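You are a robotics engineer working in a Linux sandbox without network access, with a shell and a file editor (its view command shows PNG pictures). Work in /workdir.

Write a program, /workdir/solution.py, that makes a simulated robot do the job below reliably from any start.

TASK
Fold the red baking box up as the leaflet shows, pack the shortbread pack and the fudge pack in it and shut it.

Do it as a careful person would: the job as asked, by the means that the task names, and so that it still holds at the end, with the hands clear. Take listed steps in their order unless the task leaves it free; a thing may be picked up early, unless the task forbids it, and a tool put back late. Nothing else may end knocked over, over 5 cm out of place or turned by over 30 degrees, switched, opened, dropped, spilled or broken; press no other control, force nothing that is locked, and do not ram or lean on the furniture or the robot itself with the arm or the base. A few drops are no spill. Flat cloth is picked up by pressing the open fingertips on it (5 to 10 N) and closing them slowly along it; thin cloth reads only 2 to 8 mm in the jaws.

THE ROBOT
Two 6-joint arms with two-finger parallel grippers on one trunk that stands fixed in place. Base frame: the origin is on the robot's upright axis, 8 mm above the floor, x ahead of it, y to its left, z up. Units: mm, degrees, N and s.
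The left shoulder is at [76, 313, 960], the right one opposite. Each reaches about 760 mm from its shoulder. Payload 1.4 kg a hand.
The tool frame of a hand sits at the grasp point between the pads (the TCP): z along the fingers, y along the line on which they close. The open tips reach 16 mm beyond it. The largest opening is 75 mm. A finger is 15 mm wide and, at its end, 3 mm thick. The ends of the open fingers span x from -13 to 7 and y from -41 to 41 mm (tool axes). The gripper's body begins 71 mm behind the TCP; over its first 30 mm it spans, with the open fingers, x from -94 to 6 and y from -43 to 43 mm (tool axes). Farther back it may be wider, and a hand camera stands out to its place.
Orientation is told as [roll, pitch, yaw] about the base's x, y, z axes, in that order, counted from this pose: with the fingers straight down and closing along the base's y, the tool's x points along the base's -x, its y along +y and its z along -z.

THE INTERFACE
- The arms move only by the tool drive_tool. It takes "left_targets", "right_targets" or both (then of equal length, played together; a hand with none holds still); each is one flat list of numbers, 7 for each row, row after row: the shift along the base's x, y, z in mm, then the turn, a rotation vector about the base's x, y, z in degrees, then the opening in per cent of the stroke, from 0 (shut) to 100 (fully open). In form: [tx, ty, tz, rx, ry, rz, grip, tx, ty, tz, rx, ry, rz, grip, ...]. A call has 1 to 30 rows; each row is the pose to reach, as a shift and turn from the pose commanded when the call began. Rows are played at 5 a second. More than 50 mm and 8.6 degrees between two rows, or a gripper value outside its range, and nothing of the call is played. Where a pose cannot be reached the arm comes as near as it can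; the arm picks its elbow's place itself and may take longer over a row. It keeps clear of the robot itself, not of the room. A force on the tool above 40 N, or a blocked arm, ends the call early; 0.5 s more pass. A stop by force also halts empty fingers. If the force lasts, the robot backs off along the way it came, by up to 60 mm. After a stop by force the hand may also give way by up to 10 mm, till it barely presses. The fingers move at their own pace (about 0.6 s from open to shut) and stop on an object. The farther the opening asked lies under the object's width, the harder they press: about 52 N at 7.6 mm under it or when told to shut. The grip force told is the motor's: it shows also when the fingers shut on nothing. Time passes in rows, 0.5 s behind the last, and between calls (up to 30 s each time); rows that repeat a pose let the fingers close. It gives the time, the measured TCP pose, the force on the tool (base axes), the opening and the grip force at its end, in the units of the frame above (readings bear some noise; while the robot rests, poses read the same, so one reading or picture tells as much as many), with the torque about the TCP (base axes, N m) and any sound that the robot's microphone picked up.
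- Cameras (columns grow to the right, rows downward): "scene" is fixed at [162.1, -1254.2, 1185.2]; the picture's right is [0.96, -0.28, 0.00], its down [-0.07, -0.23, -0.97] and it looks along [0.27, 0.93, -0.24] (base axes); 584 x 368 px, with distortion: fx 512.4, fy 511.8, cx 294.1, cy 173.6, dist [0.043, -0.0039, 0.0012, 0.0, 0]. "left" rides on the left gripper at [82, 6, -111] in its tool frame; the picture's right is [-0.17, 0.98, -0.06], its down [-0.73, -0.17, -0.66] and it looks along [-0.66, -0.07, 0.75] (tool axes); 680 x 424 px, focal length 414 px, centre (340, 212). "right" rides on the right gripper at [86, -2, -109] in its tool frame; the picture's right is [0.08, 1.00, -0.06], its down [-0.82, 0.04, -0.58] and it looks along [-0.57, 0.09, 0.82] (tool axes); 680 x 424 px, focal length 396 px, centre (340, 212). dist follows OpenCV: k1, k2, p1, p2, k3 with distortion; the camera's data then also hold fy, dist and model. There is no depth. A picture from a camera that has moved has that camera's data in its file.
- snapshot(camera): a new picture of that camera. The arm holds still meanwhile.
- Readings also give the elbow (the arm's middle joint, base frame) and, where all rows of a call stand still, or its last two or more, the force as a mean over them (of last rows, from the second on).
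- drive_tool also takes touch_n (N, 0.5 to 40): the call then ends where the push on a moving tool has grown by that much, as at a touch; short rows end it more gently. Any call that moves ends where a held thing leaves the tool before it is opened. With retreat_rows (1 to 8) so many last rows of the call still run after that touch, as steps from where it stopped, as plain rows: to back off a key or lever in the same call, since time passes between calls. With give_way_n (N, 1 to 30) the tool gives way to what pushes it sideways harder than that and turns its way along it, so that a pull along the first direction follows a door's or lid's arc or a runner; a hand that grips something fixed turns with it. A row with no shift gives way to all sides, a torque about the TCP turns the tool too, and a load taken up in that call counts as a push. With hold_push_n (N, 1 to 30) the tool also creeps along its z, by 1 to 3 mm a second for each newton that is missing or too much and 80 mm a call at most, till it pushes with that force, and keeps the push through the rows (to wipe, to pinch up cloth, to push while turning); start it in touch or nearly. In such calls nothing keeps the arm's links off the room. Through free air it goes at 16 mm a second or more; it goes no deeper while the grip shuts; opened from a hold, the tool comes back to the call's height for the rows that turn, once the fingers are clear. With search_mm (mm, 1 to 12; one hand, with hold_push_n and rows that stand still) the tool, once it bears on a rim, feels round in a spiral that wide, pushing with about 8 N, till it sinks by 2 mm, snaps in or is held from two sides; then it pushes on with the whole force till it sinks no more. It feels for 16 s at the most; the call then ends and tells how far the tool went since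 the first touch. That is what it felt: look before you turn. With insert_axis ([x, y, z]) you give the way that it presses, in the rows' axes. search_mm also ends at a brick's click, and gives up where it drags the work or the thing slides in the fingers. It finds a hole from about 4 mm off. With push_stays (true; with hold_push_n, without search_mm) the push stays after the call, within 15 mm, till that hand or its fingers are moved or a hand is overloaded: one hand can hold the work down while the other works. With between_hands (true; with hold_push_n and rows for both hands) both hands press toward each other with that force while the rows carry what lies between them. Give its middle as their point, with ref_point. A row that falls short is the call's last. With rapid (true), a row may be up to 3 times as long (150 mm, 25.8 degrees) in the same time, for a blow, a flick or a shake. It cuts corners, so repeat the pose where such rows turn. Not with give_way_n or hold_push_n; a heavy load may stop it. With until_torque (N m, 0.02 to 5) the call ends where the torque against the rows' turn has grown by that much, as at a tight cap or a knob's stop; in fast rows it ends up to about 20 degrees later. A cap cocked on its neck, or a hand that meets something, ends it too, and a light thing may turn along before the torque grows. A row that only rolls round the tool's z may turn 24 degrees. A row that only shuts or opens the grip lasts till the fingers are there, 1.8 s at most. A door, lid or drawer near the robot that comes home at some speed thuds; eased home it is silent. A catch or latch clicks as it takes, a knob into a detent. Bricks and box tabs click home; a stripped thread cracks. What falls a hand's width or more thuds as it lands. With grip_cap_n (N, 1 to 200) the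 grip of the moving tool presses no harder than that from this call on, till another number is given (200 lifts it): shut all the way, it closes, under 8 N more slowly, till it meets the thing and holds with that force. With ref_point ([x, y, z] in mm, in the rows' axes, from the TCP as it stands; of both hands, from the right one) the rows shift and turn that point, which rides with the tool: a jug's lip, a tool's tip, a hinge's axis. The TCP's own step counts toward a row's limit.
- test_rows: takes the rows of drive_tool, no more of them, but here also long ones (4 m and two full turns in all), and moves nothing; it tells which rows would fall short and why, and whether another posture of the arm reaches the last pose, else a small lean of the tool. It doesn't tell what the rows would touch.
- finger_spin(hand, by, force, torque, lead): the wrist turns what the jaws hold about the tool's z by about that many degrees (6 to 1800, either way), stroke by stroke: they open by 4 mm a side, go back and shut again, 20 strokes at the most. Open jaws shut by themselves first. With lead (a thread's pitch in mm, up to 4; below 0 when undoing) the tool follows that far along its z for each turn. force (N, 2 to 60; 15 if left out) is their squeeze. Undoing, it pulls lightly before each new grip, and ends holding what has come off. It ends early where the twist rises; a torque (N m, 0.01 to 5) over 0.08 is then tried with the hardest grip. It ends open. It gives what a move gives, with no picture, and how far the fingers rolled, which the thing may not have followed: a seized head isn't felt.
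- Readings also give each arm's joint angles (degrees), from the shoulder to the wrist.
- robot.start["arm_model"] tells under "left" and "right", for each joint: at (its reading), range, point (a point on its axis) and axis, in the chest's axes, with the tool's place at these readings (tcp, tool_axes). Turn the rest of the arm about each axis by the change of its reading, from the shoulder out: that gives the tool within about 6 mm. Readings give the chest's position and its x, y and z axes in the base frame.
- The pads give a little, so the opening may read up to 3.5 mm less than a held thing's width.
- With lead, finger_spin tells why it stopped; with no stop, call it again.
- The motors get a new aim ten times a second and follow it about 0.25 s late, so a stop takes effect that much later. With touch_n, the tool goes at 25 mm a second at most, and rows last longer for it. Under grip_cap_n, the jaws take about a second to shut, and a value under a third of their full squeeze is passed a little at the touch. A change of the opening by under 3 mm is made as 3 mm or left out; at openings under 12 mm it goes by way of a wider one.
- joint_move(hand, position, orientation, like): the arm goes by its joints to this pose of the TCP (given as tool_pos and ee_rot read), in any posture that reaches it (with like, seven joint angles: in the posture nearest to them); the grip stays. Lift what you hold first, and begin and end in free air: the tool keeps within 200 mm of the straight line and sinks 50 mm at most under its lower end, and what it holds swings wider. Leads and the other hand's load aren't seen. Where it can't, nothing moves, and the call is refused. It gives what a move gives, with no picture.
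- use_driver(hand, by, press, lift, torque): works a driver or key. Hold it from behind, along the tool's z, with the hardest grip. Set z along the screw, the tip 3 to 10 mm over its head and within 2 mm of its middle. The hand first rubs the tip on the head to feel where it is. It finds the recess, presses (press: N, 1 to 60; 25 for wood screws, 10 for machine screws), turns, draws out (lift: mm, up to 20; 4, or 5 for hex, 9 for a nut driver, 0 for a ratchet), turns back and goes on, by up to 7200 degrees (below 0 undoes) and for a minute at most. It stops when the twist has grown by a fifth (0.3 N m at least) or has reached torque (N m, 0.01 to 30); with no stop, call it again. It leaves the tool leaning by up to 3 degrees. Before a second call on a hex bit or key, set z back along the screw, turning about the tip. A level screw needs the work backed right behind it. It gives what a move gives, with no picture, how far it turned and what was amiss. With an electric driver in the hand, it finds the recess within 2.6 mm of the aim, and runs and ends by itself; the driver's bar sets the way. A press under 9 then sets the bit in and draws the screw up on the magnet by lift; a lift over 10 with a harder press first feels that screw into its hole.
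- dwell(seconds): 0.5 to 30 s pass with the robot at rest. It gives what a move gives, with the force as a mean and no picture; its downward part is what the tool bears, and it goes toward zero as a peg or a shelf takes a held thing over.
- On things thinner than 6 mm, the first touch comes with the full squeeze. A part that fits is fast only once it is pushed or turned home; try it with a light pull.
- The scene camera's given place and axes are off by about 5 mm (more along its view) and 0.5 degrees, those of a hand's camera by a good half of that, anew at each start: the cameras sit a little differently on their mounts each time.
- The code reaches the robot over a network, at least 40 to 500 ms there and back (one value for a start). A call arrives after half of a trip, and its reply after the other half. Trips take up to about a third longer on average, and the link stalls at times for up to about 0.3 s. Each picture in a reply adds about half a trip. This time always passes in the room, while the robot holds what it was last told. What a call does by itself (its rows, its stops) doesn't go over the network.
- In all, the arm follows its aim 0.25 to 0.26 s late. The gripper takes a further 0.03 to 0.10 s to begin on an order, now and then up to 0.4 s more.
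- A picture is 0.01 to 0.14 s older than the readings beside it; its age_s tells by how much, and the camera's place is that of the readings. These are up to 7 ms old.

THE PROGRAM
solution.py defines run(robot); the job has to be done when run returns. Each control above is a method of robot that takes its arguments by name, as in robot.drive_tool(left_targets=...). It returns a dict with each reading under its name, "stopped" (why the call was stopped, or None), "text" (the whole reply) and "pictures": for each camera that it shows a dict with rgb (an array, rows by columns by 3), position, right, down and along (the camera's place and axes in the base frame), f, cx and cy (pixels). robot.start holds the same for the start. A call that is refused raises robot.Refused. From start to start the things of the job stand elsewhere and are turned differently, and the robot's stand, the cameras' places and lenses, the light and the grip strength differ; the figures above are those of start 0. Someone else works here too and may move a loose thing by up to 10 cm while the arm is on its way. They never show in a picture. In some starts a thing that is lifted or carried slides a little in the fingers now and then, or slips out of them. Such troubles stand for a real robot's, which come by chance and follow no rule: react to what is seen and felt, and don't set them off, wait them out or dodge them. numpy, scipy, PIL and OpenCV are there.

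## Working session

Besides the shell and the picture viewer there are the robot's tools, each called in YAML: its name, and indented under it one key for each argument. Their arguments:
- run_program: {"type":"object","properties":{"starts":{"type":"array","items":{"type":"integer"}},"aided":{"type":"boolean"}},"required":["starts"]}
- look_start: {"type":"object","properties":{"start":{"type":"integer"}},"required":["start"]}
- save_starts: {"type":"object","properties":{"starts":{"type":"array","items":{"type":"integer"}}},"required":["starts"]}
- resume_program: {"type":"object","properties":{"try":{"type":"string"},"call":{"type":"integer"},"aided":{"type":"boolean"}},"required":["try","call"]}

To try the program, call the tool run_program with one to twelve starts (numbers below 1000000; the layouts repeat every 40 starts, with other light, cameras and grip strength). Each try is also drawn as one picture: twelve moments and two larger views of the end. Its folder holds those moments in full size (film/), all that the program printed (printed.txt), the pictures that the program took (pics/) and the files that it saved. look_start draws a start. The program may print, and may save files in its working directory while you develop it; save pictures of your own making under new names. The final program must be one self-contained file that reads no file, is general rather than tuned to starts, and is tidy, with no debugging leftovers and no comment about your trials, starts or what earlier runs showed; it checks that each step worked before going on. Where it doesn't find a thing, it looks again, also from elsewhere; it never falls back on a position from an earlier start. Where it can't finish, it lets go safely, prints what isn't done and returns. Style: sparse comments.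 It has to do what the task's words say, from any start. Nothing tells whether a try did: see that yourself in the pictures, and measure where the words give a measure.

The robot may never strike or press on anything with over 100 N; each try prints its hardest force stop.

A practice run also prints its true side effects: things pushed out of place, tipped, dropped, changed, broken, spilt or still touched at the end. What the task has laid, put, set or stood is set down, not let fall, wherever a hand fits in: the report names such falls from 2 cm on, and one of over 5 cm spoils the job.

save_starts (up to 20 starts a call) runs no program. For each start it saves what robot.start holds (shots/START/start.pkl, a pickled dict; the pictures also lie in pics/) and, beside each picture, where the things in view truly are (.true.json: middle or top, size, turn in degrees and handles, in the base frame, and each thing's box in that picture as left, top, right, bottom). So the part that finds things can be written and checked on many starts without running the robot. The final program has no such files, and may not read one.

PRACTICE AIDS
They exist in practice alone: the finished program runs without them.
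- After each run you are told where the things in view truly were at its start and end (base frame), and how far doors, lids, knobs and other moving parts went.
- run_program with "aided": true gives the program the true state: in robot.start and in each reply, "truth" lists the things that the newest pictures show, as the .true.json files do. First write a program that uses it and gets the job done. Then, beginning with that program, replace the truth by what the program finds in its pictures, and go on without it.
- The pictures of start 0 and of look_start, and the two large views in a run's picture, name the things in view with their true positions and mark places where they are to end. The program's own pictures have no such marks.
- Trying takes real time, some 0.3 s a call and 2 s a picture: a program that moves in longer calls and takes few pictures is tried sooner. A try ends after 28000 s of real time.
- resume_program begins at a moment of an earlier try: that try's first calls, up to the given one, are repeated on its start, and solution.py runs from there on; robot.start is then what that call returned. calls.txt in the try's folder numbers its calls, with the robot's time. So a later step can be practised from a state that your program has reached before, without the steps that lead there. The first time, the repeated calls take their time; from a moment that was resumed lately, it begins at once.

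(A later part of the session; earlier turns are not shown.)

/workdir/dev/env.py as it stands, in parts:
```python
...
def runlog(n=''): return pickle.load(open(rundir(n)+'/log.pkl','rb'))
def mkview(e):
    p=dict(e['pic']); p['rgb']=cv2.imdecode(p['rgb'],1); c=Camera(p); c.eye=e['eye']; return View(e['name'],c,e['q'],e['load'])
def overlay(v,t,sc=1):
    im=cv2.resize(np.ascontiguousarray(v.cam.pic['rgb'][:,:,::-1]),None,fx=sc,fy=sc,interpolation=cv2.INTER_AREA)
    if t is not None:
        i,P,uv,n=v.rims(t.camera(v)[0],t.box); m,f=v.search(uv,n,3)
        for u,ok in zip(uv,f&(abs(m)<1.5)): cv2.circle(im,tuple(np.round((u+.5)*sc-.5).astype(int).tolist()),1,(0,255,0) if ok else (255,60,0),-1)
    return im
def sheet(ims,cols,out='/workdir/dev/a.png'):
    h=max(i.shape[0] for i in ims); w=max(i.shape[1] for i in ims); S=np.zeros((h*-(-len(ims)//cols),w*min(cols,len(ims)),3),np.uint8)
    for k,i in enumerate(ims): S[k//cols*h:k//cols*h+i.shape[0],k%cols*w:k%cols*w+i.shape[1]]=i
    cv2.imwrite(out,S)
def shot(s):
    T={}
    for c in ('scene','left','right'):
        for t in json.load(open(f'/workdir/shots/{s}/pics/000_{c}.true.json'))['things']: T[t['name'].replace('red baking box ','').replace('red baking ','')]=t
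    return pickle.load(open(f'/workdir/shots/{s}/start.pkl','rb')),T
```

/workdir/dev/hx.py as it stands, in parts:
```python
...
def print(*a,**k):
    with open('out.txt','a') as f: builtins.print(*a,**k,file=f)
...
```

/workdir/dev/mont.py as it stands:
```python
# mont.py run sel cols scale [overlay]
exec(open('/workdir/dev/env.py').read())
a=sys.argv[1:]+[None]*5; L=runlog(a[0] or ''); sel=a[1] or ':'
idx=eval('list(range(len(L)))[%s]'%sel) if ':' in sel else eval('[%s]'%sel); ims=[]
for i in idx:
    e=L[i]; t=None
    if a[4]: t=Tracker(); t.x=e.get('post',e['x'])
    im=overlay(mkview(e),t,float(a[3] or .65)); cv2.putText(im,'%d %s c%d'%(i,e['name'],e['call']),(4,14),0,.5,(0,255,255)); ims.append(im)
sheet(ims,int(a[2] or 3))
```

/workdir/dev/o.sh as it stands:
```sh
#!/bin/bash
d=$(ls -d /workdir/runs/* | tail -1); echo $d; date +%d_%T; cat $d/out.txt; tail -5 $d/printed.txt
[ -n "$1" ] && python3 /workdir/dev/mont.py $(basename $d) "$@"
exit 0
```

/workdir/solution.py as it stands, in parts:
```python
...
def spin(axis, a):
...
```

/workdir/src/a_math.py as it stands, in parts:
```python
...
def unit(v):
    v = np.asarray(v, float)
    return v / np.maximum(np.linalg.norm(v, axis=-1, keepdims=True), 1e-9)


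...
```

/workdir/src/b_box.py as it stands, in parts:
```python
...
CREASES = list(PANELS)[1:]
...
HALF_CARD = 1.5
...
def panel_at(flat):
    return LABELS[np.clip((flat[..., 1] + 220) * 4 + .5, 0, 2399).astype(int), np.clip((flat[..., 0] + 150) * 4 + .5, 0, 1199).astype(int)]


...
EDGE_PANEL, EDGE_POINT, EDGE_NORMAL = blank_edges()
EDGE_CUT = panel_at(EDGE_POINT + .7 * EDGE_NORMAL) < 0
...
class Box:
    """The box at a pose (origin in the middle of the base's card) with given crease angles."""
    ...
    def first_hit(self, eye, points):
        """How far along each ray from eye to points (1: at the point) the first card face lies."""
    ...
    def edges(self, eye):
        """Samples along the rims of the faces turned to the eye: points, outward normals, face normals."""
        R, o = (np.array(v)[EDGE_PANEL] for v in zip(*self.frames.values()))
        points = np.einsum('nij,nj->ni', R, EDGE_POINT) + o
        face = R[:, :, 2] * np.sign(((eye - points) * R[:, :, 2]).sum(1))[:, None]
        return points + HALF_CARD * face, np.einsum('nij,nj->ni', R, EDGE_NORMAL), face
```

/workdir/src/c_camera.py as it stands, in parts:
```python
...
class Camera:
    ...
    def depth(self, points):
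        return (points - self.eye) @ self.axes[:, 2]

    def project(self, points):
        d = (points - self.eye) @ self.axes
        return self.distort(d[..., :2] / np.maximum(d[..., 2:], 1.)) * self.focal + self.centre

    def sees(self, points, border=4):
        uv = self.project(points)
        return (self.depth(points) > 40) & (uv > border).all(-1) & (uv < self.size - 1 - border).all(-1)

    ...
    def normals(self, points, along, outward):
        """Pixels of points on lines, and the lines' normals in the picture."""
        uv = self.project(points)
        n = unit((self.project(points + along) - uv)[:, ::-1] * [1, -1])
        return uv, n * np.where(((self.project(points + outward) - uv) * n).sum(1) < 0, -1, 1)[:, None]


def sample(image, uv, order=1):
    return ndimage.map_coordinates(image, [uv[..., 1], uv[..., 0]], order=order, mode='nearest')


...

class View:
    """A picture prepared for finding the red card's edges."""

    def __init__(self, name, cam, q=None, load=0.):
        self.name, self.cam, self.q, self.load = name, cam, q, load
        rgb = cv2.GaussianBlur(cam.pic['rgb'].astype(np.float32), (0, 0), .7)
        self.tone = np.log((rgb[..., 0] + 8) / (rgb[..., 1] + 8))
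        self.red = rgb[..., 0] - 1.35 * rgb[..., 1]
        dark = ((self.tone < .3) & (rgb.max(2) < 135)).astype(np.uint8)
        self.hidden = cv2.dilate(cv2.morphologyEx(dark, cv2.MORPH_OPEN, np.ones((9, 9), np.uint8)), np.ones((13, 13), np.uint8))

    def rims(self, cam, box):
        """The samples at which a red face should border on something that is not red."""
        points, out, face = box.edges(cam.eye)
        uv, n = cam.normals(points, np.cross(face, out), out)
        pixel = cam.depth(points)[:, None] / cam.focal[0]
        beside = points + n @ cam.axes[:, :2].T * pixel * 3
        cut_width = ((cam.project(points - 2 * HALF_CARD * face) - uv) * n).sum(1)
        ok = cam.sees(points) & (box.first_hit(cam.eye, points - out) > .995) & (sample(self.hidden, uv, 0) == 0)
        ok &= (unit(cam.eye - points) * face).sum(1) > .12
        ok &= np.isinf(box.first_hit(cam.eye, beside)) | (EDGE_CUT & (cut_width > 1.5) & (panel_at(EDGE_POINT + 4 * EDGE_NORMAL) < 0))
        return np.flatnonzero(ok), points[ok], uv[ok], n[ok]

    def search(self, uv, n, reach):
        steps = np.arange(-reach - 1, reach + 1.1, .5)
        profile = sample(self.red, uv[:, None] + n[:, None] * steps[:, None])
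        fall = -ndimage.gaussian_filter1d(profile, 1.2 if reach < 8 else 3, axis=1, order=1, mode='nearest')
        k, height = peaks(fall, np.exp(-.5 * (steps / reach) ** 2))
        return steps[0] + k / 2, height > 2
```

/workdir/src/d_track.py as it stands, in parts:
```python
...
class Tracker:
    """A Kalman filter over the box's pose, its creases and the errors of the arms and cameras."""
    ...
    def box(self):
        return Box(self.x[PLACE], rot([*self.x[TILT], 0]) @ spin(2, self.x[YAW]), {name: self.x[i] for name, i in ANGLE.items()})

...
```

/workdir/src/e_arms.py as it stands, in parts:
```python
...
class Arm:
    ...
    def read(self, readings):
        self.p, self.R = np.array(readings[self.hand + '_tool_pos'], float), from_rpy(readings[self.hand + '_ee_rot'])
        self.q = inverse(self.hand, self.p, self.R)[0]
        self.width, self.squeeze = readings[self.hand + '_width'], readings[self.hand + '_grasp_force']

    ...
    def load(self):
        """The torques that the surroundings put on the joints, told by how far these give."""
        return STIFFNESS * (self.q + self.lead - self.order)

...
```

```bash
cd /workdir; dev/o.sh : 4 .5
```

```text
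/workdir/runs/069_start51
04_15:47:08
321 t40 r at (-1 -27 91) e (-1 -0 -3) r (-0 -0 0) F (0.0 -0.2 0.3) |8 w71/0  flap=54.8 dB(-0 3 0 1 0)
322 t80 r at (-1 -25 89) e (-1 2 -4) r (-0 0 0) F (0.2 0.7 0.3) |4 w58/0  flap=78.7 lid=72.7 dB(-0 4 0 1 0)
   front (-1 -82 80)
323 t108 r at (-3 -24 89) e (-3 2 -4) r (-0 0 0) F (0.4 1.6 1.6) |3 w47/1  flap=109.0 lid=73.5 dB(-0 4 0 -0 0)
   front (-3 -70 75)
324  r at (-1 -25 93) e (-1 1 0) r (1 0 0) F (0.5 1.4 0.9) |2 w47/1  back=90.1 flap=106.6 lid=70.0 dB(-0 4 0 1 0)
   front (-1 -70 79)
326 in r at (-0 -30 74) e (-0 3 2) r (1 0 -0) F (0.6 0.9 0.3) |2 w47/1  flap=108.9 lid=78.7 dB(-0 4 0 1 0)
   front (-0 -71 52)
328 rel r at (-0 -36 54) e (-0 -2 -9) r (-1 -0 -0) F (-0.0 -0.5 -0.4) |7 w47/0  back=90.6 flap=92.4 lid=87.5 dB(-0 4 0 -0 0)
   front (-0 -83 52)
329 down r at (1 -38 46) e (1 -1 -4) r (-0 -0 0) F (-0.1 -0.1 -2.7) |5 w44/0  flap=88.7 lid=91.7 dB(-0 4 0 -0 0)
330 home r at (1 -36 46) e (1 1 -3) r (0 -0 -0) F (0.0 -0.2 -10.8) |9 w44/0  back=89.6 flap=87.5 lid=92.7 dB(-0 4 0 -0 0)
331 off r at (-1 -60 137) e (-1 -1 -2) r (-0 -0 -0) F (-0.0 -0.3 1.3) |4 w74/0  back=87.2 lid=89.9 flap=89.0 dB(-0 2 0 -0 0)
334  r at (-1 -59 137) e (-1 -1 -2) r (-0 -0 -0) F (-0.0 -0.3 1.3) |3 w74/0  dB(-0 2 0 -0 0)
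kept state 335 t=726
```

View /workdir/dev/a.png

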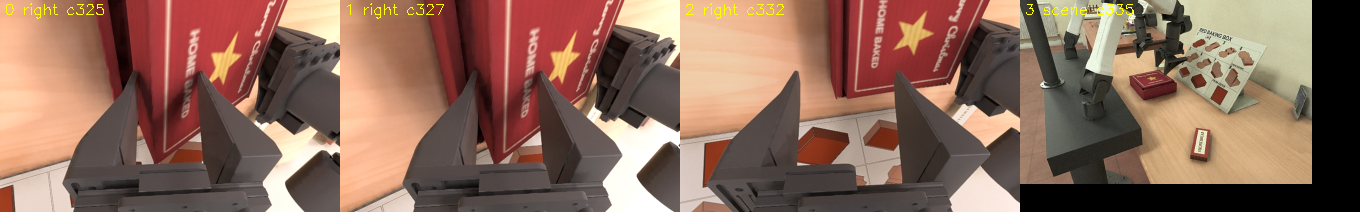

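```bash
cd /workdir; cat > dev/t.py <<'E'
exec(open('/workdir/dev/env.py').read())
st,T=shot(0)
for k in ('box','leaflet','fudge pack','lid'): print(T.get(k))
print(set(k for s in range(40) for k in shot(s)[1]))
j=json.load(open('/workdir/shots/0/pics/000_scene.true.json')); print([k for k in j])
D=[]
for s in range(40):
    T=shot(s)[1]
    c=lambda k:np.array(T[k]['centre'])
    if 'lid flap' in T and 'inner wall' in T: D.append(np.linalg.norm(c('lid flap')-c('inner wall')))
print(np.array(D))
print({k:set(tuple(shot(s)[1][k]['size']) for s in range(40) if k in shot(s)[1]) for k in ('fudge pack','shortbread pack','leaflet')})
print({k:[s for s in range(40) if k not in shot(s)[1]] for k in ('fudge pack','shortbread pack','leaflet','box')})
E
python3 dev/t.py; cat dev/fit0.py | head -70; cat dev/summ.py
```

```text
{'name': 'red baking box', 'centre': [497.0, -26.0, 734.0], 'size': [173.0, 183.0, 3.0], 'yaw': 0.0, 'tilt': 0, 'foot_top_z': [732.0, 735.0], 'box': [657, 237, 680, 270]}
None
{'name': 'fudge pack', 'centre': [668.0, -286.0, 742.0], 'size': [135.0, 52.0, 20.0], 'yaw': 125.0, 'tilt': 0, 'foot_top_z': [732.0, 752.0], 'box': [519, 287, 562, 325]}
{'name': 'red baking box lid', 'centre': [497.0, 200.0, 734.0], 'moves': 'turns', 'axis': [1.0, 0.0, 0.0], 'pivot': [497.0, 113.0, 734.0], 'now': 0.0, 'shut_open': [90.0, 0.0]}
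{'right front ear', 'left back ear', 'back wall', 'left front ear', 'wall top', 'lid', 'right side', 'right back ear', 'right lid wing', 'box', 'left side', 'shortbread pack', 'lid flap', 'inside', 'leaflet', 'inner wall', 'front wall', 'christmas card', 'left lid wing', 'fudge pack'}
['time_s', 'things']
[503.  501.4 501.8 502.2 501.7 502.6 502.4 502.9 502.1 502.5 502.2 502.4 502.2 501.7 501.9 501.8 503.  501.9 501.5 502.3 502.6 501.6 502.3 502.8]
{'fudge pack': {(135.0, 52.0, 20.0)}, 'shortbread pack': {(135.0, 52.0, 20.0)}, 'leaflet': {(420.0, 193.0, 265.0)}}
{'fudge pack': [], 'shortbread pack': [], 'leaflet': [0, 1, 2, 3, 4, 5, 6, 7, 8, 9, 12, 13, 14, 15, 16, 17, 18, 19, 20, 21, 22, 23, 24, 25, 26, 27, 28, 29, 30, 31, 32, 33, 34, 35, 36, 37, 38, 39], 'box': []}
from vis import *
from scipy.optimize import least_squares
from scipy import ndimage as ni
HALF=[(0,-190.5),(30,-190.5),(32,-193.5),(65,-193.5),(67,-190.5),(81.8,-190.5),(84.8,-139.6),(88.5,-139.6),(89.5,-146.5),(123,-146.5),(133,-127),(133.2,-88),(134.8,-88),(134.8,88),(133.2,88),(132.8,124.3),(123,142.6),(89.5,142.6),(86,139.7),(82,139.7),(82,145),(92,150),(103,161),(112,175.5),(120,190.5),(119.5,292.5),(82,306.5),(81,312.5),(76,314.5),(64.5,352),(0,352)]
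def outline(half=None):
    h=np.array(half or HALF,float); return np.vstack([h,(h*[-1,1])[::-1][1:-1]])
def samples(poly,step=4):
    P=[];N=[]
    for a,b in zip(poly,np.roll(poly,-1,0)):
        L=np.linalg.norm(b-a)
        if L<8: continue
        t=(b-a)/L
        for s in np.linspace(2.5,L-2.5,max(1,int(L/step))): P.append(a+t*s);N.append([t[1],-t[0]])
    return np.c_[P,np.zeros(len(P))],np.c_[N,np.zeros(len(P))]
def redness(rgb):
    a=cv2.GaussianBlur(rgb.astype(np.float32),(0,0),0.7)+8
    return np.log(a[...,0]/a[...,1])
def moved(pic,x,piv):
    R=rotv(x[:3]); q=dict(pic)
    for k in('right','down','along'): q[k]=R@pic[k]
    q['position']=R@(pic['position']-piv)+piv+x[3:6]; return q
def fit(pic,O,yaw,piv):
    r=redness(pic['rgb']); Y=rz(yaw)
    P,N=samples(outline()); P=P@Y.T+O; N=N@Y.T
    P[:,2]+=np.where(((pic['position']-P)*N).sum(1)>0,0,3)
    top=np.percentile(r,90); m=(r>top*0.75).astype(np.uint8)
    rgb=pic['rgb'].astype(float); dark=cv2.dilate(((r<0.3)&(rgb.max(2)<140)).astype(np.uint8),np.ones((7,7),np.uint8))
    m=cv2.morphologyEx(m,cv2.MORPH_CLOSE,np.ones((7,7),np.uint8))
    ms=cv2.GaussianBlur(m.astype(np.float32),(0,0),1.5)
    G=cv2.GaussianBlur(rgb[...,1].astype(np.float32),(0,0),0.7)
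    x=np.zeros(6)
    for W in (60,60,40,25,15,8,5,3,3):
        c=moved(pic,x,piv); uv=project(c,P); T=project(c,P+np.cross(N,[0,0,1]))-uv
        n=np.c_[T[:,1],-T[:,0]]; n/=np.linalg.norm(n,axis=1)[:,None]; n*=np.sign(((project(c,P+N)-uv)*n).sum(1))[:,None]
        ok=(uv>3).all(1)&(uv<[676,420]).all(1)&((P-c['position'])@c['along']>50)
        s=np.arange(-W,W+.1,.5); Q=uv[:,None]+n[:,None]*s[:,None]
        v=ni.map_coordinates(ms if W>5 else -G/100,[Q[...,1],Q[...,0]],order=1,mode='nearest')
        gr=-np.gradient(ni.gaussian_filter1d(v,1,axis=1),axis=1); gr*=ni.map_coordinates(dark,[Q[...,1],Q[...,0]],order=0,cval=1)==0
        k=(gr*np.exp(-.5*(s/W)**2)).argmax(1); i=np.arange(len(P)); ok&=gr[i,k]>0.03
        tg=Q[i,k]
        def res(x): return np.r_[((project(moved(pic,x,piv),P[ok])-tg[ok])*n[ok]).sum(1)/max(.5,W/8),x[:3]/6,x[3:]/(4 if W>20 else 20)]
        o=least_squares(res,x,loss='cauchy'); x=o.x
    e=o.fun[:-6]*.5
    return x,ok.sum(),np.median(abs(e)) if ok.sum() else 9,np.sqrt(np.diag(np.linalg.pinv(o.jac.T@o.jac)))
def truepose(T):
    c=np.array(T['box']['centre']); L={'lid flap':(0,332.2),'lid':(0,226.3),'inner wall':(0,-170),'left lid wing':(-100.7,229.5),'right lid wing':(100.7,229.5),'box':(0,0),'wall top':(0,-143.1),'front wall':(0,-115.7),'back wall':(0,115.7),'left side':(-110.7,0),'right side':(110.7,0)}
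    a=np.array([complex(*L[k]) for k in L if k in T]); b=np.array([complex(*T[k]['centre'][:2]) for k in L if k in T])
    r=((b-b.mean())*np.conj(a-a.mean())).sum(); r/=abs(r); o=b.mean()-r*a.mean()
    return np.array([o.real,o.imag,(sum(T['box']['foot_top_z'])+c[2])/3-1.5]),np.degrees(np.angle(r))
if __name__=='__main__':
  ims=[];out=[]
  for n in ('010_start21','010_start9'):
    for e in runlog(n):
        O,yaw=truepose(e['truth']); h=e['cam']; piv=np.array(e['read'][h+'_tool_pos'])
        x,k,err,sd=fit(e['pic'],O,yaw,piv); R=from_rpy(e['read'][h+'_ee_rot'])
        out.append((n,h,x,sd,k,err,e['read']))
        if k>40 and err<.4: print(h[0],k,'%.2f'%err,x,'sd %.1f'%sd[3:].max(),'tool',R.T@x[:3],np.delete(e['read'][h+'_joint angles'],2).round())
        if 0:
            im=rect(moved(e['pic'],x,piv),O,yaw,O[2]+2.5,(-145,145),(-205,365),3).astype(np.float32)
            bad=(im.max(2)<140)&(im[...,2]<1.3*im[...,1]+1)
            v=np.log((im[...,2]+8)/(im[...,1]+8)); v[bad]=np.nan; ims.append(v.astype(np.float16))
  pickle.dump(out,open('cal.pkl','wb'))
import json,pickle,numpy as np,cv2
names=set()
for s in range(40):
    T={}
    for c in ('scene','left','right'):
        for t in json.load(open(f'shots/{s}/pics/000_{c}.true.json'))['things']:
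            T[t['name']]=t
    names|=set(T)
    st=pickle.load(open(f'shots/{s}/start.pkl','rb'))
    def f(n):
        t=T.get(n)
        return None if t is None else (t['centre'],t['size'],t['yaw'])
    print(s,f('red baking box'),f('shortbread pack'),f('fudge pack'),st['pictures']['scene']['position'])
print(names)
for k in range(4):
    ims=[]
    for s in range(k*10,k*10+10):
        st=pickle.load(open(f'shots/{s}/start.pkl','rb'))
        im=st['pictures']['scene']['rgb'][:,:,::-1].copy()
        im=cv2.resize(im,(584,368))
        cv2.putText(im,str(s),(5,25),0,0.8,(0,255,0),2)
        ims.append(im)
    ims+= [ims[0]*0]*2
    cv2.imwrite(f'dev/m{k}.png',np.vstack([np.hstack(ims[i:i+3]) for i in range(0,12,3)]))
```

```bash
cd /workdir; cat >> dev/env.py <<'E'
def truepose(T):
    c=np.array(T['box']['centre']); L={'lid flap':(0,332.2),'lid':(0,226.3),'inner wall':(0,-170),'left lid wing':(-100.7,229.5),'right lid wing':(100.7,229.5),'box':(0,0),'wall top':(0,-143.1),'front wall':(0,-115.7),'back wall':(0,115.7),'left side':(-110.7,0),'right side':(110.7,0)}
    a=np.array([complex(*L[k]) for k in L if k in T]); b=np.array([complex(*T[k]['centre'][:2]) for k in L if k in T])
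    r=((b-b.mean())*np.conj(a-a.mean())).sum(); r/=abs(r); o=b.mean()-r*a.mean()
    return np.array([o.real,o.imag,(sum(T['box']['foot_top_z'])+c[2])/3]),np.degrees(np.angle(r))
FLAT_=dict.fromkeys(CREASES,0)
E
cat > dev/t.py <<'E'
exec(open('/workdir/dev/env.py').read())
ims=[]
for s in range(40):
    st,T=shot(s); o,yaw=truepose(T); k=7.
    gx,gy=np.meshgrid(np.arange(950,100,-k),np.arange(850,-850,-k),indexing='ij'); P=np.dstack([gx,gy,gx*0+o[2]])
    im=np.zeros(gx.shape+(3,),np.uint8)
    for c in ('scene','left','right'):
        cam=Camera(st['pictures'][c]); uv=cam.project(P).astype(np.float32); ok=cam.sees(P); v=cv2.remap(cam.pic['rgb'],uv[...,0],uv[...,1],1)
        if c!='scene': ok&=~((v.max(2)<130)&(v[...,0]<1.3*v[...,1]))
        im[ok]=v[ok][:,::-1]
    cv2.putText(im,str(s),(2,12),0,.45,(255,0,0),2); cv2.circle(im,(int(850/k),int((950-385)/k)),2,(255,255,0),-1); ims.append(cv2.copyMakeBorder(im,0,2,0,2,0))
sheet(ims,6)
print([ (s,np.round(shot(s)[0]['pictures']['scene']['position'],-1).astype(int).tolist()) for s in range(0,40,4)])
E
python3 dev/t.py
```

```text
[(0, [160, -1250, 1190]), (4, [380, -880, 1050]), (8, [-50, 1150, 1270]), (12, [280, 770, 1260]), (16, [480, -900, 1190]), (20, [0, -750, 1140]), (24, [170, 190, 1860]), (28, [-60, 800, 1250]), (32, [-100, 870, 1270]), (36, [80, -200, 1830])]
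```

View /workdir/dev/a.png

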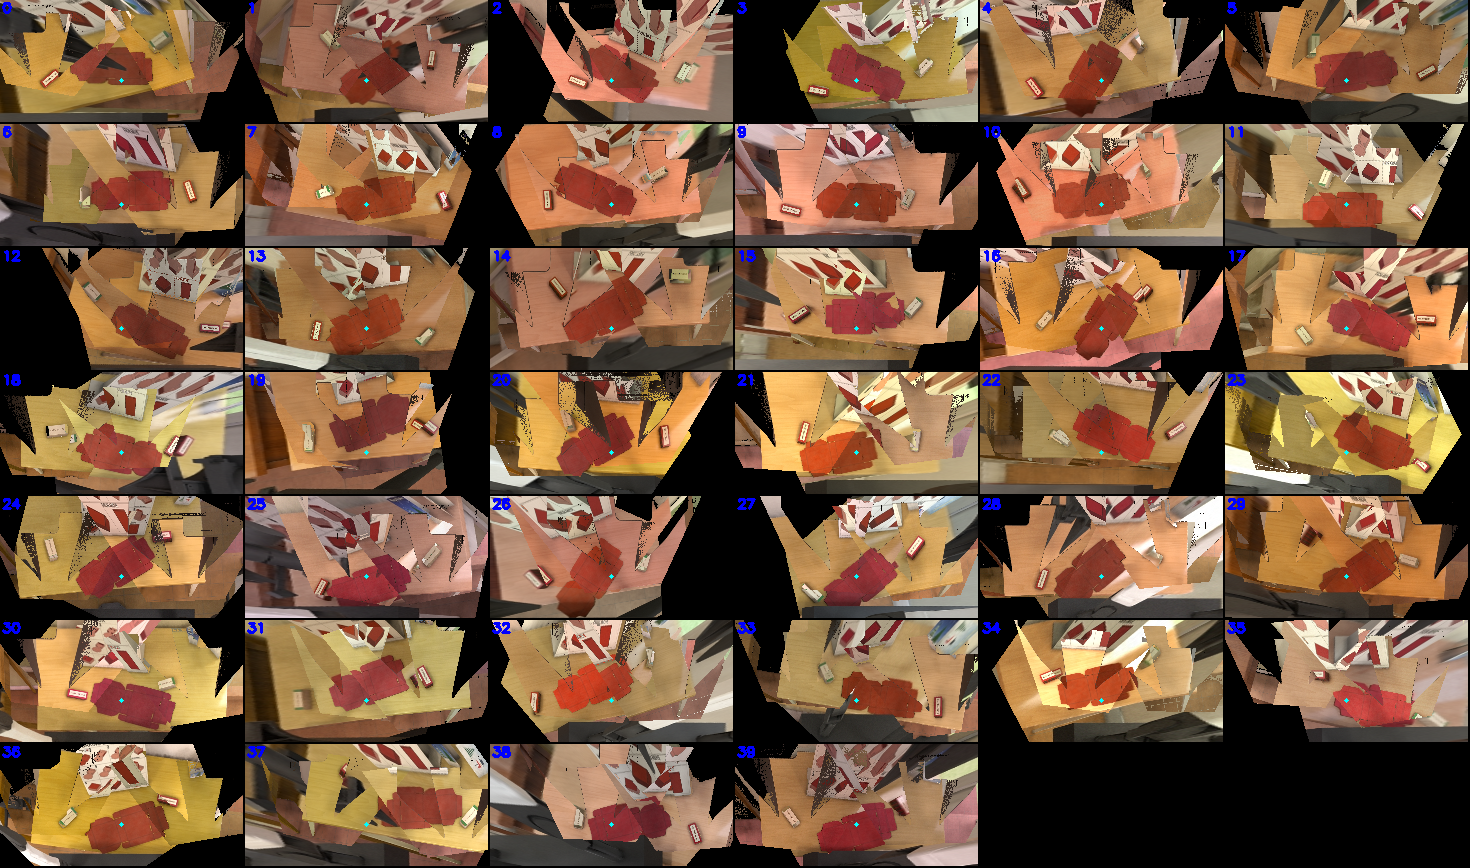

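```bash
cd /workdir; for r in 045 050 054 055 056 058; do echo "== $r"; sed -n '/^def run(robot)/,/finally/p' runs/${r}_start51/solution.py | grep -v -e 'try:' -e 'finally' -e 'except' -e 'def run' -e 'g=R_' | cut -c1-260; done; cat > dev/t.py <<'E'
exec(open('/workdir/dev/env.py').read())
ims=[]
print(set(shot(s)[1][k]['tilt'] for s in range(40) for k in ('fudge pack','shortbread pack')))
for name in ('fudge pack','shortbread pack'):
  n=0
  for s in range(40):
    st,T=shot(s); t=T[name]; k=1.5
    gx,gy=np.meshgrid(np.arange(-120,120,k),np.arange(75,-75,-k)); P=np.dstack([gx,gy,gx*0+10])@spin(2,t['yaw']).T+t['centre']
    for c in ('left','right'):
        cam=Camera(st['pictures'][c]); uv=cam.project(P).astype(np.float32); ok=cam.sees(P); v=cv2.remap(cam.pic['rgb'],uv[...,0],uv[...,1],2)
        if ok.mean()>.9 and ((v.max(2)<130)&(v[...,0]<1.3*v[...,1])).mean()<.1 and n<16: ims.append(v[...,::-1]); n+=1
sheet(ims,8)
E
python3 dev/t.py
```

```text
== 045
        n='left side'; pinch(g,'right',n,47.7,55,cap=9); flatten(g,'right',n,47.7,55)
        g.keep()
        for s in (1,-1): ear(g,'right',s,-1,w=0)
        g.keep()
        pinch(g,'right','inner',44.3,0,n=2); g.look('right')
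        g.keep(); g.view('scene')
== 050
        for n in ('left side','right side'): flatten(g,h,n,47.7,45,again=True)
        g.keep()
        for s in (1,-1): ear(g,h,s,-1)
        pinch(g,h,'inner',44.3,0,n=1); g.keep()
        front(g,h); g.keep(); g.view(h); g.view('scene')
== 054
        front(g,h); g.keep(); g.view(h)
== 055
        g.park(K); seat(g,F)
        hold(g,F,(-10,-20),tool(X,-20*Y),24)
        for s in (1,-1): ear(g,K,s,1)
        g.keep()
        pinch(g,K,'flap',39.7,0,n=1); raise_back(g,K); g.keep()
== 056
        a=g.arms[F].aim; g.move(F,a.but(force=0*Z),a.but(force=0*Z,shift=80*Z))
        A=lambda z,f=0:Aim(g.tracker.box.at(0,91.6,z),tool(X,-10*X),70,force=-f*Z)
        g.travel({F:A(80).but(width=75)}); g.look(F)
        g.move(F,A(80),A(15)); g.move(F,A(2.5),A(2.5,3),step=4); g.mv(F,'hold',A(2.5,24))
        a=g.arms[K].aim; g.mv(K,'off',a.but(force=0*Z),a.but(force=0*Z,shift=80*Z)); g.keep()
        for n in ('right wing','left wing','flap'):
            if n!='flap': pinch(g,K,n,39.7,5,n=1)
            else: g.move(K,Aim(g.tracker.box.at(0,330,70),tool(X,-12*X),60))
            flatten(g,K,n,39.7,5,top=178,M=170,press=20)
        g.keep(); g.view('scene')
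== 058
        for n in ('right wing','left wing','flap'):
            if n!='flap':
                for r0 in range(4):
                    pinch(g,K,n,39.7,5,n=1,cap=12,press=24)
                    if g.shown.get(n,20)>15: break
            else: g.move(K,Aim(g.tracker.box.at(0,330,70),tool(X,-12*X),60))
            flatten(g,K,n,39.7,5,top=178,M=170,press=20)
        g.keep(); g.view('scene')
{0}
```

View /workdir/dev/a.png

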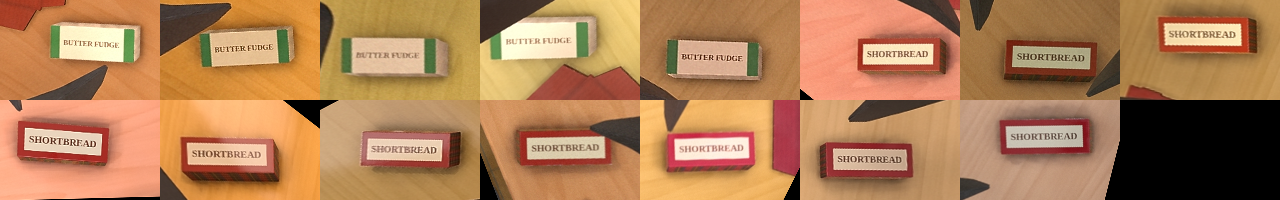

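```bash
cd /workdir; sed -n '/^def run(robot)/,/finally/p' runs/041_start51/solution.py | sed -n 4,9p | cut -c1-230; for r in 042 043 044; do sed -n '/^def run(robot)/,/finally/p' runs/${r}_start51/solution.py | sed -n 4,6p | cut -c1-200; done;  sed -n '/^def pinch/,/^def flatten/p' runs/058_start51/solution.py | sed -n '9,30p' | cut -c1-230; for r in 045 050 055 058 060; do echo == $r; grep -E '^   (anchor|close|roll)|^[0-9]+ up ' runs/${r}_start51/out.txt | cut -c1-110 | head -16; done
```

```text
        hold(g,'left',(0,118),tool(unit([.3,-1,0]),30*unit([-.3,1,0])),10); drag(g,'left',[390,-25]); g.keep()
        for n,lean in (('right side',12),('left side',0)):
            pinch(g,'right',n,47.7,50,lean=lean); flatten(g,'right',n,47.7,50)
        g.keep()
        for s in (1,-1): ear(g,'right',s,-1)
        g.keep(); g.view('scene'); g.view('right')
        for n,lean in (('right side',12),('left side',12)):
            pinch(g,'right',n,47.7,50,lean=lean); flatten(g,'right',n,47.7,50)
        g.keep()
        for n,lean in (('right side',12),('left side',12)):
            pinch(g,'right',n,47.7,50,lean=lean); flatten(g,'right',n,47.7,50)
        g.keep()
        a=g.arms['left'].aim; g.move('left',a.but(force=(0,0,0)),a.but(shift=60*Z,force=(0,0,0)))
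        hold(g,'left',(-22,72),tool(X,28*Y),24,60)
        h='right'; name='right side'; L=47.7
    for s in (0,8,22,30)[n0:n]:
        r=-4.5; b0=W-L*cos(s)
        g.mv(h,'press',B(-2.5,W,b0-6,12),B(r,W,b0-5),B(r,W,b0-4,0,4),B(r,W,b0,0,4,4),B(r,W,b0,0,4,4),B(r,W,b0,0,press,4),step=6)
        def S(roll,grip,slid): a=B(roll,grip,b0-slid,0,press,4.5); wn=np.hypot(b0-slid+L*cos(max(s,1.8*roll)),L*sin(max(0,1.8*roll))); return a.but(shift=-a.R[:,1]*a.finger*(wn-grip)/2)
        bb=b0-5; w=bb*cos(27)+L*cos(100-27)+1.5
        g.mv(h,'roll',*[S(r+1.1*k,W-3*k,min(5,2*k)) for k in range(1,7)],S(8,w,5),S(27,w,5),grip_cap_n=cap,step=5)
        ok=g.arms[h].squeeze>4
        g.move(h,B(27,W,bb,0,press/2),B(27,W,bb,12),B(0,W,b0-6,12),grip_cap_n=200)
    g.show(h,'up'); return ok
def flatten(g,h,name,L,along=0,lean=12,top=148,M=195,press=24,again=False):
== 045
50 up r at (-67 -54 14) e (-2 1 -0) r (0 0 0) F (0.0 -0.2 0.2) |5 w74/0  LS=26.2
81 up r at (-2 -122 13) e (-2 0 -1) r (-0 0 0) F (-0.0 -0.3 1.2) |5 w74/0  inner=22.4 rim=0.8 dB(1 -0 0 -0 0)
== 050
93 up r at (-1 -123 14) e (-1 -0 -1) r (-0 0 0) F (0.1 0.0 -0.1) |5 w74/0  inner=6.3 rim=0.1
== 055
154 up l at (-2 285 13) e (-2 1 -1) r (0 0 -0) F (-0.0 0.0 1.4) |3 w74/0  flap=19.2
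== 058
177 up l at (52 245 15) e (-1 0 0) r (0 0 -0) F (0.1 -0.2 -0.2) |6 w74/0 
184 up l at (53 246 14) e (-1 1 -1) r (-0 0 0) F (0.0 -0.0 0.6) |7 w74/0  RW=26.2
195 up l at (-53 246 16) e (0 1 1) r (-0 -0 0) F (0.0 0.0 0.2) |4 w74/0 
== 060
   anchor A 28.2 z3.5 B 45.8 z0.9 roll -2.0 (-4.1 -24.0) w74.1/0 0.3
   close A 29.6 z3.5 B 37.5 z1.2 roll -1.9 (-4.1 -24.1) w67.1/8 0.3
   roll A 21.9 z5.8 B 11.0 z22.0 roll 26.2 (-3.9 -22.4) w36.7/0 0.1
220 up l at (-52 247 16) e (0 -1 1) r (-0 0 -0) F (0.7 0.1 -2.3) |2 w74/0 
   anchor A 33.0 z2.9 B 41.1 z0.7 roll -1.7 (-4.1 -23.6) w74.1/0 0.1
   close A 30.3 z2.1 B 40.3 z-0.0 roll -1.7 (-3.8 -23.0) w70.6/8 0.1
   roll A 27.3 z5.7 B 11.7 z24.7 roll 25.9 (-4.0 -22.5) w43.3/0 0.1
235 up l at (-51 246 16) e (1 0 1) r (0 -0 -0) F (0.3 -0.1 -1.7) |4 w74/0 
   anchor A 30.5 z2.8 B 42.7 z0.7 roll -1.6 (-4.2 -24.2) w73.3/0 0.2
   close A 29.9 z3.2 B 38.0 z1.1 roll -1.8 (-4.4 -25.5) w67.9/9 0.2
   roll A 24.8 z5.9 B 19.9 z28.2 roll 26.5 (-4.5 -22.9) w49.9/0 10.0
250 up l at (-53 248 16) e (-1 1 1) r (-0 0 0) F (0.3 -0.1 -0.8) |4 w74/0  LW=10.0
   anchor A 28.9 z2.6 B 44.8 z0.7 roll -1.5 (-4.2 -24.5) w73.7/0 10.0
   close A 27.8 z3.3 B 40.1 z0.9 roll -2.0 (-4.5 -25.5) w67.9/9 10.0
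   roll A 18.1 z6.8 B 28.8 z31.5 roll 27.7 (-4.9 -22.9) w53.0/7 49.8
265 up l at (-52 246 15) e (-0 -1 1) r (-0 0 -0) F (0.6 0.1 -1.5) |4 w74/0  LW=21.5
```

```bash
cd /workdir; cat > dev/t.py <<'E'
exec(open('/workdir/dev/env.py').read())
np.set_printoptions(precision=2)
rows=[]
for s in range(40):
    st,T=shot(s); o,yaw=truepose(T); b=Box(o,spin(2,yaw),FLAT_)
    g=np.mgrid[-200:200:4.,-260:420:4.].reshape(2,-1).T; m=(panel_at(g)>=0).reshape(100,-1)
    P=np.c_[g,g[:,0]*0]@b.R.T+o
    for c in ('scene','left','right'):
        v=View(c,Camera(st['pictures'][c])); uv=v.cam.project(P); ok=v.cam.sees(P)&(sample(v.hidden,uv,0)==0); t=sample(v.tone,uv); n=3 if c=='scene' else 9
        i=ndimage.binary_erosion(m,iterations=n).ravel()&ok; e=~ndimage.binary_dilation(m,iterations=n).ravel()&ok
        if i.sum()>200 and e.sum()>200: rows.append((s,c=='scene',*np.percentile(t[i],[15,50]),*np.percentile(t[e],[50,80])))
r=np.array(rows); print(len(r)); print(np.percentile(r[:,2:],[0,3,10,50,90,97,100],axis=0)); print(r[np.argsort(r[:,3]-r[:,4])[:6]]); print(r[np.argsort(-r[:,4])[:4]])
E
python3 dev/t.py
```

```text
110
[[0.21 0.65 0.09 0.1 ]
 [0.7  0.74 0.11 0.14]
 [0.72 0.77 0.16 0.18]
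 [0.84 0.88 0.28 0.31]
 [0.97 1.01 0.41 0.45]
 [1.03 1.08 0.46 0.52]
 [1.14 1.19 0.51 0.84]]
[[10.    0.    0.74  0.77  0.47  0.48]
 [10.    0.    0.8   0.84  0.51  0.56]
 [10.    1.    0.79  0.82  0.47  0.53]
 [12.    1.    0.72  0.75  0.38  0.39]
 [19.    0.    0.72  0.75  0.34  0.42]
 [19.    0.    0.73  0.79  0.37  0.39]]
[[10.    0.    0.8   0.84  0.51  0.56]
 [10.    1.    0.79  0.82  0.47  0.53]
 [ 8.    0.    0.94  0.98  0.47  0.49]
 [10.    0.    0.74  0.77  0.47  0.48]]
```

```bash
cd /workdir; cp -r src dev/src_old; python3 - <<'E'
s=open('src/c_camera.py').read()
i=s.index("class View:")
s=s[:i]+'''class View:
    """A picture prepared for finding the red card."""

    def __init__(self, name, cam, q=None, load=0.):
        self.name, self.cam, self.q, self.load = name, cam, q, load
        rgb = cv2.GaussianBlur(cam.pic['rgb'].astype(np.float32), (0, 0), .7)
        self.light = np.log(rgb + 8)
        self.tone = self.light[..., 0] - self.light[..., 1]
        self.red = rgb[..., 0] - 1.35 * rgb[..., 1]
        grey = (self.tone < .3) & (self.light[..., 1] - self.light[..., 2] < .3) & (self.tone > -.15) & (rgb.max(2) < 135)
        self.dark = cv2.morphologyEx(grey.astype(np.uint8), cv2.MORPH_OPEN, np.ones((9, 9), np.uint8))
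        self.hidden = cv2.dilate(self.dark, np.ones((13, 13), np.uint8))
        wood = np.median(np.r_[self.tone[(self.hidden == 0) & (self.tone < .6)], .3])
        self.card = np.clip((self.tone - np.clip(wood + .26, .45, .65)) / .1, -1, 1) * (self.hidden == 0)

    def open_edges(self, cam, box):
        """The edge samples, their places and normals in the picture, and which of them can be seen."""
        points, out, face = box.edges(cam.eye)
        uv, n = cam.normals(points, np.cross(face, out), out)
        ok = cam.sees(points) & (box.first_hit(cam.eye, points - out) > .995) & (sample(self.hidden, uv, 0) == 0)
        return points, face, uv, n, ok

    def rims(self, cam, box):
        """The samples at which a red face should border on something that is not red."""
        points, face, uv, n, ok = self.open_edges(cam, box)
        pixel = cam.depth(points)[:, None] / cam.focal[0]
        beside = points + n @ cam.axes[:, :2].T * pixel * 3
        cut_width = ((cam.project(points - 2 * HALF_CARD * face) - uv) * n).sum(1)
        ok &= (unit(cam.eye - points) * face).sum(1) > .12
        ok &= np.isinf(box.first_hit(cam.eye, beside)) | (EDGE_CUT & (cut_width > 1.5) & (panel_at(EDGE_POINT + 4 * EDGE_NORMAL) < 0))
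        return np.flatnonzero(ok), points[ok], uv[ok], n[ok]

'''+s[s.index("    def search(self"):]
open('src/c_camera.py','w').write(s)
E
cat > dev/t.py <<'E'
exec(open('/workdir/dev/env.py').read())
ims=[]
for r,idx in (('050',(0,1,2,3)),('055',(0,2,3,4)),('056',(0,1)),('060',(1,))):
    L=runlog(r)
    for i in idx:
        e=L[i]; t=Tracker(); t.x=e.get('post',e['x']); v=mkview(e)
        im=overlay(v,t,.6); cv2.putText(im,'%s/%d %s c%d'%(r,i,e['name'],e['call']),(4,14),0,.5,(0,255,255)); ims.append(im)
sheet(ims[:9],3)
E
python3 dev/t.py
```

```text
(no output)
```

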